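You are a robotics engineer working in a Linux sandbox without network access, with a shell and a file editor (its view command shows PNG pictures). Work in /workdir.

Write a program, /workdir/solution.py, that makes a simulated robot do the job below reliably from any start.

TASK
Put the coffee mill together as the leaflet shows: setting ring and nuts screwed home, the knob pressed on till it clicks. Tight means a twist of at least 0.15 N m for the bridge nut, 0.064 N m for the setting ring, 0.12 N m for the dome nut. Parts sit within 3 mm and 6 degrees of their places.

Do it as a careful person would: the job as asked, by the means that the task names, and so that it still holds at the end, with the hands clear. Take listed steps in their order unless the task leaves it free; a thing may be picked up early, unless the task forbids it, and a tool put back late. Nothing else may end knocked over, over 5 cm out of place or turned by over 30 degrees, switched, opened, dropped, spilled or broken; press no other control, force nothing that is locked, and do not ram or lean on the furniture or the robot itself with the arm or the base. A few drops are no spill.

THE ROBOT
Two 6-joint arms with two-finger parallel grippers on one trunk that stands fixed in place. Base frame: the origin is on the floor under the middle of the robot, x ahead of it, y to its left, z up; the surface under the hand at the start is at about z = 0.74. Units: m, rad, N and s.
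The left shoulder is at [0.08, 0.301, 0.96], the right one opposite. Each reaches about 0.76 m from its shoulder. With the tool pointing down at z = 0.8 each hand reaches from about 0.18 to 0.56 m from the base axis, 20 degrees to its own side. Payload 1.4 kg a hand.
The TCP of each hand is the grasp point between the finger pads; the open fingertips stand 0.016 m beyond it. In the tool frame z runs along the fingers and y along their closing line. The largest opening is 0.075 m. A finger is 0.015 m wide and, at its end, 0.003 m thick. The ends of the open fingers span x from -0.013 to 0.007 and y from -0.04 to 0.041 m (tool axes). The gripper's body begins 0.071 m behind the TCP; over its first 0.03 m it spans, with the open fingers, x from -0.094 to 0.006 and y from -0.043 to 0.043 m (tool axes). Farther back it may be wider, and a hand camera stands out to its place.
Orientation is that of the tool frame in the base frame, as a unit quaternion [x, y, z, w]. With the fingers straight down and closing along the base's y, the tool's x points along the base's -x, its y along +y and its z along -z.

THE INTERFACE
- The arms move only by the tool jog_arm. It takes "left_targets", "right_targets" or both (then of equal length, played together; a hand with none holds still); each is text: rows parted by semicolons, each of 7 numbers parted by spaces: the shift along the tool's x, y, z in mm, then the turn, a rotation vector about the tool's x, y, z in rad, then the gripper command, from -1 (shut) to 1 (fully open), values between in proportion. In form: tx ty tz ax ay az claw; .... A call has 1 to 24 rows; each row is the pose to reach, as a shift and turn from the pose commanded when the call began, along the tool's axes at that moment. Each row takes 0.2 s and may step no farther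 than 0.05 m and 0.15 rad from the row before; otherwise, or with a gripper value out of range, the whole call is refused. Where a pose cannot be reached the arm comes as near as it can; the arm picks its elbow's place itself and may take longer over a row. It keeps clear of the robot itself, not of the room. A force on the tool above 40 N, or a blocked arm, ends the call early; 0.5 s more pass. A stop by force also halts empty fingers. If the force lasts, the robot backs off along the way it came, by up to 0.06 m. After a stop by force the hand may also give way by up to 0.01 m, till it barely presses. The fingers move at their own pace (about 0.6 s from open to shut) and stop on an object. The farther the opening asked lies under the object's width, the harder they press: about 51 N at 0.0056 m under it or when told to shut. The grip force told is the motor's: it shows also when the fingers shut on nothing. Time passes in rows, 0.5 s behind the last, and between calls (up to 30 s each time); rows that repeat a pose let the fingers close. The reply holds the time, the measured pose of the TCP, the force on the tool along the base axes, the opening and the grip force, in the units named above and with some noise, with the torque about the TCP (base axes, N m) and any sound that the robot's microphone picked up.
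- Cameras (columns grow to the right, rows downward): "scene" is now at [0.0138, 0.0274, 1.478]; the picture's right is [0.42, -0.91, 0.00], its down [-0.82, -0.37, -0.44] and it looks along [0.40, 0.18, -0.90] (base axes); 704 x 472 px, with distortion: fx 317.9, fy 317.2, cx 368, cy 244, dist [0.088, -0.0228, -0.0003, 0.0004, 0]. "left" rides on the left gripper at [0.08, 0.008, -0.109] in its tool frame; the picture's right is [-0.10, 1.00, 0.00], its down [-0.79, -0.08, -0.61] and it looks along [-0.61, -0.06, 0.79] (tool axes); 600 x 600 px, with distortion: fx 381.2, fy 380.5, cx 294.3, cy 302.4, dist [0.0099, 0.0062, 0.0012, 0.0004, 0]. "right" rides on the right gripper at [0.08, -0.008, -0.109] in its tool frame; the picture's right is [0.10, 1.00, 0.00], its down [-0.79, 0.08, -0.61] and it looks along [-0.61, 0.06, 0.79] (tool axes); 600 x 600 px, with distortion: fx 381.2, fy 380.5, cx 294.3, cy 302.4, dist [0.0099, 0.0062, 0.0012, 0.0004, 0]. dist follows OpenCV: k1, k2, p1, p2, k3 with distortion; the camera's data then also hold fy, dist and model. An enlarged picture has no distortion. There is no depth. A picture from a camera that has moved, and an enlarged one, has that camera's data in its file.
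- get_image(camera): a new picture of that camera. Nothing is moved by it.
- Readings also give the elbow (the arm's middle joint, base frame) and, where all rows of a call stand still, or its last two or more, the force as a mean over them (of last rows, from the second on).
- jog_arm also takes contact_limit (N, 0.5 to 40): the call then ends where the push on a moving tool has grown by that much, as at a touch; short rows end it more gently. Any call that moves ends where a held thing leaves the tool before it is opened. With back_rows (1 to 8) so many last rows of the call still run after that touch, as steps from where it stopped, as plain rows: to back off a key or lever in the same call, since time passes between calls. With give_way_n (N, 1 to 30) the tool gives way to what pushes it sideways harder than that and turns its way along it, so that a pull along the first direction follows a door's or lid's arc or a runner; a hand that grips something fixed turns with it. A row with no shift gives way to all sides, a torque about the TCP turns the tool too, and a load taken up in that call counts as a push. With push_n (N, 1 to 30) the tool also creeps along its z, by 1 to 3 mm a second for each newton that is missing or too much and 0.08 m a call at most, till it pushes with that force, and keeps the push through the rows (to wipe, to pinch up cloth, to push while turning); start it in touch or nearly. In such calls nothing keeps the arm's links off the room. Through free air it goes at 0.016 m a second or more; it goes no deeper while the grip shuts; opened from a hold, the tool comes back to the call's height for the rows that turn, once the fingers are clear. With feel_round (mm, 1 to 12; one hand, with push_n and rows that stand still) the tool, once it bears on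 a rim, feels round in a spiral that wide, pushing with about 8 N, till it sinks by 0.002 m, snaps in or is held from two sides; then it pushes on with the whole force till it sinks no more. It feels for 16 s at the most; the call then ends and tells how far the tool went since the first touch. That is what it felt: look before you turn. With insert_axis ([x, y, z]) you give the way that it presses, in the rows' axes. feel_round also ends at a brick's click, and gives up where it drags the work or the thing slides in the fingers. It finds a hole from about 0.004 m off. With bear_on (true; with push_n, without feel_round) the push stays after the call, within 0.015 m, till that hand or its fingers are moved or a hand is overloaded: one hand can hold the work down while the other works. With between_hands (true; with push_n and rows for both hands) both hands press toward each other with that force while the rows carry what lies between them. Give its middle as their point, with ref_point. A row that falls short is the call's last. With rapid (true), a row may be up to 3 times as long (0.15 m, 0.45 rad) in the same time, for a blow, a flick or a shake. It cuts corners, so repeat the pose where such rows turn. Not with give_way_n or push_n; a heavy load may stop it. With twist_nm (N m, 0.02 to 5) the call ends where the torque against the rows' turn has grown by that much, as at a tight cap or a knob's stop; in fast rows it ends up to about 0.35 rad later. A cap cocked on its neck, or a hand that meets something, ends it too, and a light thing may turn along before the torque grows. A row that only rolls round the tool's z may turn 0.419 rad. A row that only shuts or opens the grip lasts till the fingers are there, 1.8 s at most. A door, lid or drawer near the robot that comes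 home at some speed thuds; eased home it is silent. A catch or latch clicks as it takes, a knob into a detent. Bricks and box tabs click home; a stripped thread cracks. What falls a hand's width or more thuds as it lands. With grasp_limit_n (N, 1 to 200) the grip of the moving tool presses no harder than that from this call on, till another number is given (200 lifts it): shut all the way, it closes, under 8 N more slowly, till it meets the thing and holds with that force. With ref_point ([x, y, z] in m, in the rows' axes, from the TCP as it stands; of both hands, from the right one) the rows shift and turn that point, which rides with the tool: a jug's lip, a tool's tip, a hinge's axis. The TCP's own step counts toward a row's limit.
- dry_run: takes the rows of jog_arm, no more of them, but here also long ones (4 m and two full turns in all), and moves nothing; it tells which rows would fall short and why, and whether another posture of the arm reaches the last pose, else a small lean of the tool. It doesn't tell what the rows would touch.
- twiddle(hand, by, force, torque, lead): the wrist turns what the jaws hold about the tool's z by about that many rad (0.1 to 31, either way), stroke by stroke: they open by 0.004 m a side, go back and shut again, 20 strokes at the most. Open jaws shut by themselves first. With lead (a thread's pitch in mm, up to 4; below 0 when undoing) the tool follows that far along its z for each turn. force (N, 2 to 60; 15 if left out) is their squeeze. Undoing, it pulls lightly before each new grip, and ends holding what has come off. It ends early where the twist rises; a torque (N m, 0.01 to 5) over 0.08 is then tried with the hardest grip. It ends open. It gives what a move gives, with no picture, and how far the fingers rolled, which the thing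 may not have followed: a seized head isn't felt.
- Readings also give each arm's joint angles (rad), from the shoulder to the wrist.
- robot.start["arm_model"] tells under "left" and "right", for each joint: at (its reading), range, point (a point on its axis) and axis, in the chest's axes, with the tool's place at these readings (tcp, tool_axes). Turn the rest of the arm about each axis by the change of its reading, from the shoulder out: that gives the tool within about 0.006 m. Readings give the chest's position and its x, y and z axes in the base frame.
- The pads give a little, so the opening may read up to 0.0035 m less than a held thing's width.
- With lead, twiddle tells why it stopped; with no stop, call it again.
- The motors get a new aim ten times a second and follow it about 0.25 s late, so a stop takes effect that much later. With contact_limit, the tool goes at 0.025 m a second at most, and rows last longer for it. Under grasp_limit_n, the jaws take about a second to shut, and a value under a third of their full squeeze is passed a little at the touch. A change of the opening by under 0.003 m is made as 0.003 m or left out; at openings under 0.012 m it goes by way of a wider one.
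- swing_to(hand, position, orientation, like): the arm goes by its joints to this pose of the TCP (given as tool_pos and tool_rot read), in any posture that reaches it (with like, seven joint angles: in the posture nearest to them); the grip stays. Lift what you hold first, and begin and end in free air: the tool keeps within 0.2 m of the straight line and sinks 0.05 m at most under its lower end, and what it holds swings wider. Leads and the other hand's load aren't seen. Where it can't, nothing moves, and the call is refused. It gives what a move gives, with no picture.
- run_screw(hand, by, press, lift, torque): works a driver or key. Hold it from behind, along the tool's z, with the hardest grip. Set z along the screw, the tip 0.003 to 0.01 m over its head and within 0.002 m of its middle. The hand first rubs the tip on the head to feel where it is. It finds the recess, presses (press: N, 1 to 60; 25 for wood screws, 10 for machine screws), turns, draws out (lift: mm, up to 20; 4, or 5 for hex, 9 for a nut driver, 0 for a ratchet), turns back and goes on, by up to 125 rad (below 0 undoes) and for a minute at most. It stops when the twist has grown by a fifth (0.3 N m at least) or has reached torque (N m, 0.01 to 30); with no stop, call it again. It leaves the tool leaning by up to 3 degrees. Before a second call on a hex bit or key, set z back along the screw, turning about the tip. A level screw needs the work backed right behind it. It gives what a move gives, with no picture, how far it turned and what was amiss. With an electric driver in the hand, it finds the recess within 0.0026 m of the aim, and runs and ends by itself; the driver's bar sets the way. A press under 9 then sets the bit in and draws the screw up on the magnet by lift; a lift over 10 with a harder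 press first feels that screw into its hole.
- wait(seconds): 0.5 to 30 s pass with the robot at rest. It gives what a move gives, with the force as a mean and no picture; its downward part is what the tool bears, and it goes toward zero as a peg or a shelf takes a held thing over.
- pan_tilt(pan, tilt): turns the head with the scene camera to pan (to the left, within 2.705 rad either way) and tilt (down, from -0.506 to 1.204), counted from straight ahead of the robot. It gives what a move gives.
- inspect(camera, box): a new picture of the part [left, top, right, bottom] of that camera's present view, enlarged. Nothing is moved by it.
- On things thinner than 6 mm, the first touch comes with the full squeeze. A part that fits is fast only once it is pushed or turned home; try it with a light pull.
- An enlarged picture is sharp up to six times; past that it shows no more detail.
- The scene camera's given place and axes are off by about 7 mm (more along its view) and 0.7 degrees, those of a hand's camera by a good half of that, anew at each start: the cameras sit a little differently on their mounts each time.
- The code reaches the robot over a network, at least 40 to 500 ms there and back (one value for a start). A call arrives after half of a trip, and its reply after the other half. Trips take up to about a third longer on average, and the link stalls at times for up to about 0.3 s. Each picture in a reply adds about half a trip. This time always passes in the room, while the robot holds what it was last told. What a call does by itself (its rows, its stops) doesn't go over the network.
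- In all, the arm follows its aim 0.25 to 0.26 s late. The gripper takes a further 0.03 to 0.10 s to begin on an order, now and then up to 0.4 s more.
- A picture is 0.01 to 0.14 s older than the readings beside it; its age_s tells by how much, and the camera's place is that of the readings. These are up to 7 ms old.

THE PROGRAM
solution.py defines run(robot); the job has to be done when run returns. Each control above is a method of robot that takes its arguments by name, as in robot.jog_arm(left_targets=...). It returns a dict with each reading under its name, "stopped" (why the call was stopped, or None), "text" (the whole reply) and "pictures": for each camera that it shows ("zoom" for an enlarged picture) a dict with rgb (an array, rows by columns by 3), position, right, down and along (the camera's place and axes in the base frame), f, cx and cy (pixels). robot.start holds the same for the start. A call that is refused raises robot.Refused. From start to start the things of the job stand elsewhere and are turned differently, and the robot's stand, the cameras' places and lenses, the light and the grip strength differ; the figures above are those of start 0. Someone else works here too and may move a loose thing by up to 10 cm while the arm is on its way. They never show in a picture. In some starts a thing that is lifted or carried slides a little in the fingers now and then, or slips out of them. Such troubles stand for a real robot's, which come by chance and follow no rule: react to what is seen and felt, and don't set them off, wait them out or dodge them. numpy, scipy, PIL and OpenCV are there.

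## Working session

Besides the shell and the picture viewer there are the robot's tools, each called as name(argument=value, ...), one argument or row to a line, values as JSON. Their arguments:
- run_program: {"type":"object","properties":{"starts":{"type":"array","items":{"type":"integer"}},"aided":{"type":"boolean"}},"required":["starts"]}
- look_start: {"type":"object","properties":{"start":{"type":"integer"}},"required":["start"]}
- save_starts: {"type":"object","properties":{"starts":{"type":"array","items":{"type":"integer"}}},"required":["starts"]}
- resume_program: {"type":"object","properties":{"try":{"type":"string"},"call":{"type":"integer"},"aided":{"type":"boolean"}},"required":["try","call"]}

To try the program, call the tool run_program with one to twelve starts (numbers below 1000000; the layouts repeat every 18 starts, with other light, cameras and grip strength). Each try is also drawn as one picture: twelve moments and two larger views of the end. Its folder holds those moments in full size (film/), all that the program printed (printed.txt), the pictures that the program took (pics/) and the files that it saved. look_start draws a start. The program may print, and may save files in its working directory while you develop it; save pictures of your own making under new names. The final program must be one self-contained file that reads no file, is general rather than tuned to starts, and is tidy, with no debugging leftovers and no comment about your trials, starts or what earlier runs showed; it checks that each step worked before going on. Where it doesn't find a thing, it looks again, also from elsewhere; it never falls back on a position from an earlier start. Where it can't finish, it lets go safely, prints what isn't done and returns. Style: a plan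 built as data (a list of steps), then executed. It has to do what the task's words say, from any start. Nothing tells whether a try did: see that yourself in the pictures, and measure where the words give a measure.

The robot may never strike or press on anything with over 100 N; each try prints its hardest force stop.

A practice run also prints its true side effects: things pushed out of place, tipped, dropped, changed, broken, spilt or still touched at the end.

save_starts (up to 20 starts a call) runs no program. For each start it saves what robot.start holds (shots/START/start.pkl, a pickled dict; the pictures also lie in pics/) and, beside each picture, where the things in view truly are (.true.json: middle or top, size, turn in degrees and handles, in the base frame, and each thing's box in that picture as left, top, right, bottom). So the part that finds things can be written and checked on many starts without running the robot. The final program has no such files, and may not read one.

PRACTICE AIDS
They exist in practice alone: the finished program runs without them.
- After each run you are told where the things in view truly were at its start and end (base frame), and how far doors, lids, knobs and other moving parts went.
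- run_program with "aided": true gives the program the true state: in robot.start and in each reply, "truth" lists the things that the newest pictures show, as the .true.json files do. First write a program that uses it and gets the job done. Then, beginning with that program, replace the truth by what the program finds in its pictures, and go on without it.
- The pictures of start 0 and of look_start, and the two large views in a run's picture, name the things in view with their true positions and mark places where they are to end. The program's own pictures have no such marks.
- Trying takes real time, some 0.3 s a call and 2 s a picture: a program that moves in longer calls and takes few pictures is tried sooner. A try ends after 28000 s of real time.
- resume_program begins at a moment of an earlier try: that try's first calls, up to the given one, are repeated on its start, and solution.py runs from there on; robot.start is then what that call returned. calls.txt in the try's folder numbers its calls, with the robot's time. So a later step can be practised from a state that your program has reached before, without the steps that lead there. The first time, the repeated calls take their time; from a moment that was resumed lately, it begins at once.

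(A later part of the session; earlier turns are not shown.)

```bash
cd /workdir && cat src/00_head.py src/10_geometry.py src/20_mesh.py src/30_view.py
```

```text
import cv2
import numpy as np
from scipy.spatial.transform import Rotation
# ---------------------------------------------------------------- rigid motions

MM = 0.001
UP = np.array([0.0, 0.0, 1.0])


def unit(v):
    v = np.asarray(v, float)
    return v / (np.linalg.norm(v, axis=-1, keepdims=True) + 1e-12)


def norm(v):
    return float(np.linalg.norm(v))


def skew(v):
    return np.array([[0, -v[2], v[1]], [v[2], 0, -v[0]], [-v[1], v[0], 0]])


def rot(v):
    return cv2.Rodrigues(np.array(v, float))[0]


def rotvec(R):
    return Rotation.from_matrix(R).as_rotvec()


def pose(R=None, p=(0, 0, 0)):
    T = np.eye(4)
    if R is not None:
        T[:3, :3] = R
    T[:3, 3] = p
    return T


def shift(x=0.0, y=0.0, z=0.0):
    return pose(None, (x, y, z))


def turn(x=0.0, y=0.0, z=0.0):
    return pose(rot((x, y, z)))


def inv(T):
    return pose(T[:3, :3].T, -T[:3, :3].T @ T[:3, 3])


def apply(T, points):
    return np.asarray(points) @ T[:3, :3].T + T[:3, 3]


def nudged(T, d):
    """T shifted by d[:3] and turned about its own origin by d[3:], both in its parent's axes."""
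    return pose(rot(d[3:]) @ T[:3, :3], T[:3, 3] + d[:3])


def gap(A, B):
    """The nudge that takes pose A to pose B."""
    return np.r_[B[:3, 3] - A[:3, 3], rotvec(B[:3, :3] @ A[:3, :3].T)]


def swing(a, b):
    """The least rotation that takes direction a to direction b."""
    axis = np.cross(a, b)
    if norm(axis) < 1e-9:
        axis = np.cross(a, (0.6, 0.8, 0.0)) * 1e-9
    return rot(axis / (norm(axis) + 1e-30) * np.arctan2(norm(axis), np.dot(a, b)))


def angle(a, b):
    return float(np.arccos(np.clip(np.dot(unit(a), unit(b)), -1, 1)))


def yaw_of(T):
    return float(np.arctan2(T[1, 0], T[0, 0]))


def wrap(a, period=2 * np.pi):
    return (a + period / 2) % period - period / 2
# ---------------------------------------------------------------- shapes

def circle(r, n=28, at=(0, 0)):
    a = np.arange(n) * 2 * np.pi / n
    return np.c_[np.cos(a), np.sin(a)] * r + at


def rounded(width, depth, r=0.0, n=4):
    """Outline of a rectangle with round corners."""
    a = np.linspace(0, np.pi / 2, n) if r else np.zeros(1)
    corners = ((1, 1), (-1, 1), (-1, -1), (1, -1))
    return np.vstack([np.c_[np.cos(a + k * np.pi / 2), np.sin(a + k * np.pi / 2)] * r
                      + (x * (width / 2 - r), y * (depth / 2 - r)) for k, (x, y) in enumerate(corners)])


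def level(outline, z):
    return np.c_[outline, np.full(len(outline), float(z))]


def lathe(profile, n=28, at=(0, 0)):
    """Rings of a turned piece. The profile lists (radius, height), outward and up."""
    return np.array([level(circle(r, n, at), z) for r, z in profile])


def capped(*rings):
    ends = [np.tile(ring.mean(0), (len(ring), 1)) for ring in (rings[0], rings[-1])]
    return np.array([ends[0], *rings, ends[1]])


def slab(outline, z0, z1):
    return capped(level(outline, z0), level(outline, z1))


def block(x0, x1, y0, y1, z0, z1):
    return slab(np.array([(x1, y1), (x0, y1), (x0, y0), (x1, y0)], float), z0, z1)


class Shape:
    """A surface made of pieces (material, rings in mm), with the edges that can show in a picture.

    Marks are closed lines drawn on upward faces, such as the rims of holes."""

    CREASE = np.cos(np.radians(33))

    def __init__(self, pieces, marks=()):
        quads, paint, ends, sides = [], [], [], []
        for material, rings in pieces:
            a = rings * MM
            b = np.roll(a, -1, 1)
            face = unit(np.cross(b[1:] - a[:-1], a[1:] - b[:-1]))
            closed = np.allclose(a[0], a[-1])
            below = np.concatenate([face[-1:] if closed else face[:1], face[:-1]])
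            quads.append(np.stack([a[:-1], b[:-1], b[1:], a[1:]], 2).reshape(-1, 4, 3))
            paint += [material] * len(quads[-1])
            ends += [np.stack([a[:-1], b[:-1]], 2), np.stack([a[:-1], a[1:]], 2)]
            sides += [np.stack([below, face], 2), np.stack([np.roll(face, 1, 1), face], 2)]
        ends = np.concatenate([e.reshape(-1, 2, 3) for e in ends])
        sides = np.concatenate([s.reshape(-1, 2, 3) for s in sides])
        bend = (sides[:, 0] * sides[:, 1]).sum(1)
        crease = bend < self.CREASE
        keep = (bend < 0.9999) & (np.linalg.norm(ends[:, 0] - ends[:, 1], axis=1) > 1e-6)
        self.ends, self.sides, self.crease = ends[keep], sides[keep], crease[keep]
        for line in marks:
            self.ends = np.concatenate([self.ends, np.stack([line, np.roll(line, -1, 0)], 1) * MM])
            self.sides = np.concatenate([self.sides, np.tile(UP, (len(line), 2, 1))])
            self.crease = np.r_[self.crease, np.ones(len(line), bool)]
        quads = np.concatenate(quads)
        tris = np.concatenate([quads[:, :3], quads[:, [0, 2, 3]]])
        cross = np.cross(tris[:, 1] - tris[:, 0], tris[:, 2] - tris[:, 0])
        area = np.linalg.norm(cross, axis=1) / 2
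        real = area > 1e-12
        self.tris, self.normals, self.area = tris[real], unit(cross[real]), area[real]
        self.paint = np.array(paint * 2)[real]
        self.corners = np.unique(self.tris.reshape(-1, 3).round(6), axis=0)
        self.low, self.high = self.corners.min(0), self.corners.max(0)
        self.centre = (self.low + self.high) / 2
        self.radius = np.linalg.norm(self.corners - self.centre, axis=1).max()

    def scatter(self, count):
        """Points spread evenly over the surface, and the triangle that each lies on."""
        rng = np.random.default_rng(0)
        which = np.searchsorted(np.cumsum(self.area), (np.arange(count) + 0.5) / count * self.area.sum())
        weights = rng.dirichlet((1, 1, 1), count)
        return (self.tris[which] * weights[:, :, None]).sum(1), which
# ---------------------------------------------------------------- pictures

class View:
    """A picture without distortion. T is where its camera is thought to be."""

    def __init__(self, picture):
        rgb = picture['rgb']
        self.f, self.c = float(picture['f']), np.array([picture['cx'], picture['cy']]) - 0.5
        if 'dist' in picture:
            given = np.array([[self.f, 0, self.c[0]], [0, picture['fy'], self.c[1]], [0, 0, 1]])
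            square = np.array([[self.f, 0, self.c[0]], [0, self.f, self.c[1]], [0, 0, 1]])
            maps = cv2.initUndistortRectifyMap(given, np.array(picture['dist'], float), None, square,
                                               rgb.shape[1::-1], cv2.CV_32FC1)
            rgb = cv2.remap(rgb, *maps, cv2.INTER_CUBIC, borderMode=cv2.BORDER_REPLICATE)
        self.rgb = rgb
        self.size = np.array(rgb.shape[1::-1])
        self.told = camera_pose(picture)
        self.T = self.told
        self.tone = np.log(cv2.GaussianBlur(rgb.astype(np.float32), (0, 0), 0.7) + 25)

    def pixels(self, points):
        """Where points given in the camera's frame show."""
        return points[..., :2] / np.maximum(points[..., 2:], 0.005) * self.f + self.c

    def project(self, points):
        return self.pixels(apply(inv(self.T), points))

    def rays(self, pixels):
        flat = (np.asarray(pixels, float) - self.c) / self.f
        return np.concatenate([flat, np.ones(flat.shape[:-1] + (1,))], -1) @ self.T[:3, :3].T

    def on_level(self, pixels, z):
        rays = self.rays(pixels)
        return self.T[:3, 3] + rays * (z - self.T[2, 3]) / np.minimum(rays[..., 2:], -1e-3)

    def within(self, pixels, margin=3):
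        return ((pixels > margin) & (pixels < self.size - 1 - margin)).all(-1)

    def contrast(self, pixels, normals, reach):
        """How sharply the colour changes along each normal, from -reach to reach pixels."""
        steps = np.arange(-reach - 1, reach + 2)[None, :, None] * normals[:, None]
        along = np.c_[-normals[:, 1], normals[:, 0]]
        line = sum(cv2.remap(self.tone, (pixels + k * along)[:, None].astype(np.float32) + steps.astype(np.float32),
                             None, cv2.INTER_LINEAR, borderMode=cv2.BORDER_REPLICATE) for k in (-1.5, 0, 1.5)) / 3
        return colour_change(line[:, 2:] - line[:, :-2])


def camera_pose(picture):
    axes = np.array([picture['right'], picture['down'], picture['along']], float).T
    return pose(Rotation.from_matrix(axes).as_matrix(), picture['position'])


def colour_change(step):
    """Size of a step in tone. A change of hue counts for more than one of brightness, which shadows also make."""
    grey = step.mean(-1, keepdims=True)
    return np.sqrt(grey[..., 0] ** 2 + 2 * ((step - grey) ** 2).sum(-1))


def hidden(points, solids, slack=0.0008):
    """Which points lie behind any of the solids (shape, pose), all in the camera's frame."""
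    depth = np.linalg.norm(points, axis=1)
    rays = points / depth[:, None]
    out = np.zeros(len(points), bool)
    for shape, T in solids:
        centre = apply(T, shape.centre)
        ahead = rays @ centre
        near = np.flatnonzero(~out & (centre @ centre - ahead ** 2 < shape.radius ** 2)
                              & (depth > ahead - shape.radius))
        if not len(near):
            continue
        eye = -T[:3, :3].T @ T[:3, 3]
        plane = ((shape.tris[:, 0] - eye) * shape.normals).sum(1)
        front = plane < 0
        a, b, c = (shape.tris[front] - eye).transpose(1, 0, 2)
        d = (rays[near] @ T[:3, :3]).astype(np.float32)
        inside = np.ones((len(near), len(a)), bool)
        for u, v in ((a, b), (b, c), (c, a)):
            inside &= d @ unit(np.cross(u, v)).T.astype(np.float32) <= 1e-7
        i, j = np.nonzero(inside)
        meet = plane[front][j] / np.minimum((d[i] * shape.normals[front][j]).sum(1), -1e-9)
        out[near[i[meet < depth[near[i]] - slack]]] = True
    return out


def outline(view, shape, T, others=(), count=200):
    """Points on the visible edges of a shape at T (camera's frame), in the shape's own frame.

    Returns the points, the edge each is on, and whether it lies on a silhouette."""
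    eye = -T[:3, :3].T @ T[:3, 3]
    facing = np.einsum('ijk,ik->ij', shape.sides, eye - shape.ends[:, 0]) > 0
    rim = facing[:, 0] != facing[:, 1]
    edges = np.flatnonzero(rim | shape.crease & facing[:, 0])
    ends = apply(T, shape.ends[edges])
    edges, ends = edges[ends[:, :, 2].max(1) > 0.02], ends[ends[:, :, 2].max(1) > 0.02]
    seen = np.clip(view.pixels(ends), -view.size, 2 * view.size)
    length = np.linalg.norm(seen[:, 1] - seen[:, 0], axis=1)
    total = np.cumsum(length)
    if not len(edges) or total[-1] < 8:
        return np.zeros((0, 3)), np.zeros(0, int), np.zeros(0, bool)
    marks = np.arange(1.0, total[-1], max(2.0, total[-1] / (count * 8)))
    k = np.searchsorted(total, marks)
    part = ((total[k] - marks) / length[k])[:, None]
    edges = edges[k]
    points = shape.ends[edges, 0] * part + shape.ends[edges, 1] * (1 - part)
    there = apply(T, points)
    keep = np.flatnonzero((there[:, 2] > 0.02) & view.within(view.pixels(there)))
    if len(keep) > 1.5 * count:
        keep = keep[np.linspace(0, len(keep) - 1, int(1.5 * count)).astype(int)]
    keep = keep[~hidden(there[keep], [(shape, T), *others])]
    return points[keep], edges[keep], rim[edges[keep]]


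def edge_normals(view, shape, T, points, edges):
    way = unit(shape.ends[edges, 1] - shape.ends[edges, 0])
    along = unit(view.pixels(apply(T, points + way * 1e-4)) - view.pixels(apply(T, points)))
    return np.c_[-along[:, 1], along[:, 0]]


def peaks(contrast, count=4):
    """Offsets and strengths of the sharpest edges in each row of a contrast table."""
    left, middle, right = contrast[:, :-2], contrast[:, 1:-1], contrast[:, 2:]
    strength = np.where((middle > left) & (middle >= right), middle, 0)
    best = np.argsort(-strength, 1)[:, :count]
    left, middle, right, strength = (np.take_along_axis(v, best, 1) for v in (left, middle, right, strength))
    offset = best + 1 - (contrast.shape[1] - 1) / 2 + 0.5 * (left - right) / np.minimum(left - 2 * middle + right, -1e-6)
    return np.where(strength > 0, offset, 1e3), strength ** 2 / (strength ** 2 + 0.07 ** 2)


class EdgeMap:
    """Edge strength of a picture by direction, made tolerant to a pixel or two, for sliding outlines over it."""

    WAYS = 8

    def __init__(self, view, scale=1.0, slack=1.2):
        self.scale = scale
        tone = view.tone if scale == 1 else cv2.resize(view.tone, None, fx=scale, fy=scale, interpolation=cv2.INTER_AREA)
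        mix = np.vstack([np.full(3, 1 / 3), np.sqrt(2) * (np.eye(3) - 1 / 3)]).astype(np.float32)
        gx, gy = (cv2.transform(cv2.Sobel(tone, cv2.CV_32F, *d, scale=0.25), mix) for d in ((1, 0), (0, 1)))
        xx, xy, yy = (np.einsum('ijk,ijk->ij', a, b) for a, b in ((gx, gx), (gx, gy), (gy, gy)))
        whole = xx + yy + 1e-9
        power = whole / (whole + 0.07 ** 2)
        self.maps = []
        for a in np.arange(self.WAYS) * np.pi / self.WAYS:
            c, s = float(np.cos(a)), float(np.sin(a))
            share = (c * c * xx + 2 * c * s * xy + s * s * yy) / whole
            share *= share
            strength = cv2.GaussianBlur(cv2.dilate(power * share * share, np.ones((3, 3), np.uint8)), (0, 0), slack)
            self.maps.append(strength - 0.6 * cv2.blur(strength, (15, 15)))

    def slide(self, pixels, normals, reach):
        """Mean edge strength under an outline for each shift of up to reach (x, y) of this map's pixels."""
        height, width = self.maps[0].shape
        rx, ry = reach
        total = np.zeros((2 * ry + 1, 2 * rx + 1), np.float32)
        ways = np.rint(np.arctan2(normals[:, 1], normals[:, 0]) / np.pi * self.WAYS).astype(int) % self.WAYS
        for (x, y), way in zip(np.rint((pixels + 0.5) * self.scale - 0.5).astype(int).tolist(), ways.tolist()):
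            x0, x1, y0, y1 = max(x - rx, 0), min(x + rx + 1, width), max(y - ry, 0), min(y + ry + 1, height)
            if x0 < x1 and y0 < y1:
                total[y0 - y + ry:y1 - y + ry, x0 - x + rx:x1 - x + rx] += self.maps[way][y0:y1, x0:x1]
        return total / max(len(pixels), 1)
```

```bash
cd /workdir && cat dev/base0.py dev/shapes_par.py dev/common.py && cat dev/par.json
```

```text
import pickle, time
import numpy as np
from scipy.spatial.transform import Rotation
np.set_printoptions(precision=3, suppress=True, linewidth=200)

def rot(v): return Rotation.from_rotvec(v).as_matrix()
def rotvec(R): return Rotation.from_matrix(R).as_rotvec()
def pose(R=np.eye(3), p=(0, 0, 0)):
    T = np.eye(4); T[:3, :3] = R; T[:3, 3] = p
    return T
def inv(T): return pose(T[:3, :3].T, -T[:3, :3].T @ T[:3, 3])
def unit(v):
    v = np.asarray(v, float); return v / np.linalg.norm(v)
DOWN = np.diag([-1., 1., -1.])
def down(yaw=0., tilt=0.):
    return rot([0, 0, yaw]) @ rot([0, -tilt, 0]) @ DOWN

class Chain:
    def __init__(self, m, chest):
        k = [0, 1, 3, 4, 5, 6]
        self.at = np.array(m['at'])[k]; self.lim = np.array(m['range'])[k]
        self.pt = np.array(m['point'])[k] + chest; self.ax = np.array([unit(m['axis'][i]) for i in k])
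        self.T0 = pose(Rotation.from_matrix(np.array(m['tool_axes']).T).as_matrix(), np.array(m['tcp']) + chest)
    def fk(self, q, jac=False):
        T = np.eye(4); P = []; A = []
        for a, p, d in zip(self.ax, self.pt, q - self.at):
            P.append(T[:3, :3] @ p + T[:3, 3]); A.append(T[:3, :3] @ a)
            R = rot(a * d); T = T @ pose(R, p - R @ p)
        T = T @ self.T0
        if not jac: return T
        P, A = np.array(P), np.array(A)
        return T, np.vstack([np.cross(A, T[:3, 3] - P).T, A.T])
    def ik(self, T, q):
        q = np.array(q, float)
        for i in range(100):
            F, J = self.fk(q, True)
            e = np.r_[T[:3, 3] - F[:3, 3], rotvec(T[:3, :3] @ F[:3, :3].T)]
            if np.abs(e).max() < 1e-6: return q
            d = np.linalg.solve(J.T @ J + 1e-5 * np.eye(6), J.T @ e)
            q = np.clip(q + d * min(1, .3 / np.abs(d).max()), self.lim[:, 0], self.lim[:, 1])
        return None

class Rig:
    def __init__(self, robot):
        self.robot = robot; s = robot.start; self.last = s; self.log = []
        self.ch = {h: Chain(s['arm_model'][h], np.array([0, 0, .96])) for h in ('left', 'right')}
        self.cmd = {h: self.read(h) for h in self.ch}; self.qc = {h: self.ch[h].at.copy() for h in self.ch}
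        self.claw = {h: 1. for h in self.ch}; self.n = 0
    def read(self, h):
        return pose(Rotation.from_quat(self.last[h + '_tool_rot']).as_matrix(), self.last[h + '_tool_pos'])
    def call(self, name, **k):
        r = getattr(self.robot, name)(**k); self.n += 1
        if 't' in r: self.last = r
        self.log.append(dict(n=self.n, name=name, args=k, cmd={h: T.copy() for h, T in self.cmd.items()}, reply={a: b for a, b in r.items() if a != 'text'}, last={a: b for a, b in self.last.items() if a not in ('text', 'pictures', 'truth')}))
        return r
    def play(self, h, Ts, **k):
        for i in range(0, len(Ts), 24):
            rows = []
            for T in Ts[i:i + 24]:
                D = inv(self.cmd[h]) @ T
                rows.append(' '.join(f'{v:.5f}' for v in [*D[:3, 3] * 1000, *rotvec(D[:3, :3]), self.claw[h]]))
            self.cmd[h] = T
            r = self.call('jog_arm', **{h + '_targets': ';'.join(rows)}, **k)
            if r['stopped']: print('STOP', r['stopped'])
        return r
    def goto(self, h, T):
        c = self.ch[h]; q0 = self.qc[h]; q1 = c.ik(T, q0)
        if q1 is None: q1 = c.ik(T, c.at)
        if q1 is None: print('no ik', h, T[:3, 3]); return False
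        n = 1
        while True:
            Ts = [c.fk(q0 + (q1 - q0) * i / n) for i in range(n + 1)]
            D = [inv(a) @ b for a, b in zip(Ts, Ts[1:])]
            if max(np.linalg.norm(d[:3, 3]) for d in D) < .04 and max(np.linalg.norm(rotvec(d[:3, :3])) for d in D) < .14: break
            n += 1
        self.play(h, Ts[1:]); self.qc[h] = q1
        return True
    def save(self):
        pickle.dump(dict(start=self.robot.start, log=self.log), open('log.pkl', 'wb'))
P0=dict(
 case=dict(bw=128,bh=8,br=3,ww=108,wd=108,wt=9,tz0=60,tw=120,tz1=72,tr=6,seat=22.5,sd=6,thr=18,px=50,pr=6,pz=108,sr=3,sz=128),
 drawer=dict(fw=100,fh=44,ft=8,bw=84,bl=95,bh=40,wt=5,kz=22,kr=9,k0=10,k1=20,sr=4.5,y0=-41.5),
 burr=dict(R=22,H=18,ri=19,rb=15,c=.7),
 spindle=dict(sr=4,s1=5,R=13.5,c1=8,c2=26,r2=7,r=4,t0=68,t1=84,sq=2.9,q1=94,tr=2.5,H=104),
 funnel=dict(R=42,ri=40,H=36,th=20,tz=10,ro=25,oz=8),
 bridge=dict(L=62,w=12,H=8,R=16,hr=7.5,px=50,er=3.7),
 bush=dict(R=11,H=15,r=7,s=7,h=4.6),
 red=dict(R=14,H=2,h=4.7),lock=dict(R=12,H=2,h=4.6),
 ring=dict(R=17.7,H=9,h=4.4),nut=dict(R=9.8,H=11,h=3.3),
 dome=dict(R=8.8,H=16,s=12.5,r=4),
 knob=dict(r0=8,r1=9,z1=8,r2=13,z2=21,r3=14,z3=27,r4=11.5,z4=32.5,r5=6,z5=34.5,H=35),
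 crank=dict(R=12,H=8,L=82,r=9,w=6,a0=3,a1=8,e0=3,e1=8,pr=3,pz=27,sq=3.1),
 boardL=dict(a=280,b=300,H=10),boardR=dict(a=280,b=300,H=10),
)
def stadium(x0,x1,w,n=9):
    a=np.linspace(-np.pi/2,np.pi/2,n); h=np.c_[np.cos(a),np.sin(a)]*w
    return np.vstack([h+(x1,0),-h+(x0,0)])
def mk(name,p):
    class A: pass
    a=A(); a.__dict__.update(p); S=Shape
    if name=='case':
        x=a.ww/2;y=a.wd/2
        return S([('w',slab(rounded(a.bw,a.bw,a.br),0,a.bh)),('w',block(-x,-x+a.wt,-y,y,a.bh,a.tz0)),('w',block(x-a.wt,x,-y,y,a.bh,a.tz0)),('w',block(-x+a.wt,x-a.wt,y-a.wt,y-.01,a.bh,a.tz0)),
          ('w',slab(rounded(a.tw,a.tw,a.tr),a.tz0,a.tz1))]+[('b',lathe([(0,a.tz1),(a.pr,a.tz1),(a.pr,a.pz),(a.sr,a.pz),(a.sr,a.sz),(0,a.sz)],20,(s*a.px,0))) for s in(-1,1)],[level(circle(a.seat),a.tz1)])
    if name=='drawer':
        y=a.y0;k=lathe([(0,0),(a.sr,0),(a.sr,a.k0),(a.kr,a.k0),(a.kr,a.k1),(0,a.k1)],20)@rot([np.pi/2,0,0]).T+(0,y,a.kz)
        o=rounded(a.bw,a.bl)+(0,y+a.ft+a.bl/2); i=rounded(a.bw-2*a.wt,a.bl-a.wt)+(0,y+a.ft+(a.bl-a.wt)/2)
        return S([('w',block(-a.fw/2,a.fw/2,y,y+a.ft,0,a.fh)),('b',k),('l',capped(level(o,0),level(o,a.bh),level(i,a.bh),level(i,5)))])
    if name=='burr': return S([('s',lathe([(a.rb,0),(a.R,0),(a.R,a.H-a.c),(a.R-a.c,a.H),(a.ri,a.H),(a.rb,0)],40))])
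    if name=='spindle': return S([('s',lathe([(0,0),(a.sr,0),(a.sr,a.s1),(a.R,a.s1),(a.R,a.c1),(a.r2,a.c2),(a.r,a.c2),(a.r,a.t1),(0,a.t1)])),('s',block(-a.sq,a.sq,-a.sq,a.sq,a.t1,a.q1)),('s',lathe([(0,a.q1),(a.tr,a.q1),(a.tr,a.H),(0,a.H)],16))],[level(circle(a.r+.01),a.t0)])
    if name=='funnel': return S([('b',lathe([(a.th+2.5,0),(a.ro,0),(a.ro,a.oz),(a.R,a.H),(a.ri,a.H),(a.th,a.tz),(a.th+2.5,0)],48))])
    if name=='bridge':
        t=np.arcsin(a.w/a.R); u=np.linspace(t,np.pi-t,8); arc=np.c_[np.cos(u),np.sin(u)]*a.R; e=stadium(0,a.L-a.w,a.w)[:9]; h=np.vstack([e,arc])
        return S([('k',slab(np.vstack([h,-h]),0,a.H))],[level(circle(a.hr),a.H)]+[level(circle(a.er,16,(s*a.px,0)),a.H) for s in(-1,1)])
    if name=='bush': return S([('c',lathe([(a.h,0),(a.r,0),(a.r,a.s),(a.R,a.s),(a.R,a.H),(a.h,a.H),(a.h,0)]))])
    if name in('red','lock','ring','nut'): return S([('c',lathe([(a.h,0),(a.R,0),(a.R,a.H),(a.h,a.H),(a.h,0)]))])
    if name=='dome': return S([('s',lathe([(0,0),(a.R,0),(a.R,a.s),(a.r,a.H),(0,a.H)]))])
    if name=='knob': return S([('w',lathe([(0,0),(a.r0,0),(a.r1,a.z1),(a.r2,a.z2),(a.r3,a.z3),(a.r4,a.z4),(a.r5,a.z5),(0,a.H)]))])
    if name=='crank': return S([('k',lathe([(0,0),(a.R,0),(a.R,a.H),(0,a.H)])),('k',block(0,a.L,-a.w,a.w,a.a0,a.a1-.01)),('k',lathe([(0,a.e0),(a.r,a.e0),(a.r,a.e1),(a.pr,a.e1),(a.pr,a.pz),(0,a.pz)],24,(a.L,0)))],[level(rounded(2*a.sq,2*a.sq),a.H)])
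    if name[:5]=='board': return S([('l',slab(rounded(a.a,a.b),0,a.H))])
NAMES={'mill case':'case','grounds drawer':'drawer','ring burr':'burr','burr spindle':'spindle','mill funnel':'funnel','bearing bridge':'bridge','spindle bush':'bush','thrust washer':'red','lock washer':'lock','mill crank':'crank','bridge nut':'nut','setting ring':'ring','dome nut':'dome','crank knob':'knob','crank parts board':'boardR','burr parts board':'boardL'}
import pickle, glob, json, sys, time
for _f in ('00_head','10_geometry','20_mesh','30_view'): exec(open(f'/workdir/src/{_f}.py').read())
exec(open('/workdir/dev/shapes_par.py').read())
np.set_printoptions(precision=2, suppress=True, linewidth=200)
{"case": {"bw": 126.47497414202877, "bh": 6.914684702880077, "br": 0.12597274156238567, "ww": 108.45590701892318, "wd": 109.35467408474432, "wt": 9.133107717243286, "tz0": 55.89668625617657, "tw": 123.675287618133, "tz1": 69.59143788039657, "tr": 6.073897377429539, "seat": 22.48120176625911, "sd": 6.0, "thr": 18.0, "px": 50.76160131475786, "pr": 5.656671939052638, "pz": 105.82349500369833, "sr": 2.551746073238698, "sz": 125.93698776525076}, "drawer": {"fw": 99.15282833386189, "fh": 43.206045266218524, "ft": 7.073152005252645, "bw": 87.61774565953269, "bl": 94.16053091597776, "bh": 37.42008123702837, "wt": 4.764550433639012, "kz": 24.13266596612777, "kr": 8.903354753045047, "k0": 10.491823368203518, "k1": 19.936583511532252, "sr": 2.208467576966288, "y0": -41.25445864848313}, "burr": {"R": 20.81193906081536, "H": 18.58030756094216, "ri": 18.646244409320257, "rb": 17.285486337873706, "c": 2.125377717782108}, "spindle": {"sr": 4.0, "s1": 4.634706663156205, "R": 13.300658133784006, "c1": 10.303749729501188, "c2": 26.746091294124586, "r2": 6.677173150403209, "r": 3.8373171968886703, "t0": 67.03129077500095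, "t1": 83.05724755663707, "sq": 2.7325751165118755, "q1": 93.66029127442029, "tr": 2.280577073072888, "H": 102.73932132270555}, "funnel": {"R": 41.756363474794966, "ri": 39.69234081278986, "H": 35.987457333432225, "th": 21.65446894310808, "tz": 3.602906115631566, "ro": 25.094727651440078, "oz": 7.484098410494076}, "bridge": {"L": 61.85207401113562, "w": 10.798206181630214, "H": 7.2980917390275275, "R": 15.804582989805304, "hr": 7.592218895661564, "px": 50.7650985964963, "er": 3.7869329823728775}, "bush": {"R": 10.973663576917978, "H": 13.91352269055592, "r": 6.7897207362411, "s": 6.2767961059501305, "h": 4.2143948639088995}, "red": {"R": 14.05921804822706, "H": 1.657729766215851, "h": 4.4882007358073395}, "lock": {"R": 11.904557051116134, "H": 0.49842562715692385, "h": 4.593134781770116}, "ring": {"R": 17.522279342523046, "H": 7.709125609295479, "h": 4.267305284486815}, "nut": {"R": 9.494258656033413, "H": 10.454191559904382, "h": 3.5305199172486024}, "dome": {"R": 7.869135609399739, "H": 15.373029699099773, "s": 12.506335619177571, "r": 4.015701071422578}, "knob": {"r0": 8.461997526033661, "r1": 9.010239259611234, "z1": 6.633402538230543, "r2": 13.584088718634368, "z2": 20.970986358078253, "r3": 13.858203278387151, "z3": 23.60572317225455, "r4": 11.567424538835448, "z4": 31.216091102517172, "r5": 5.761187814565348, "z5": 33.842667450504855, "H": 35.0}, "crank": {"R": 11.78317655002107, "H": 9.367446335428891, "L": 82.14555858415474, "r": 8.97117375033494, "w": 5.712816276739836, "a0": 5.239305544880363, "a1": 8.225979586867295, "e0": 5.314204923099446, "e1": 9.060853562376904, "pr": 2.5961643483188777, "pz": 26.402977207320706, "sq": 3.049475302436272}, "boardL": {"a": 279.259385914093, "b": 299.80674119783197, "H": 9.559970270322518}, "boardR": {"a": 279.35239605043904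, "b": 299.6759342636513, "H": 9.460180408287336}}
```

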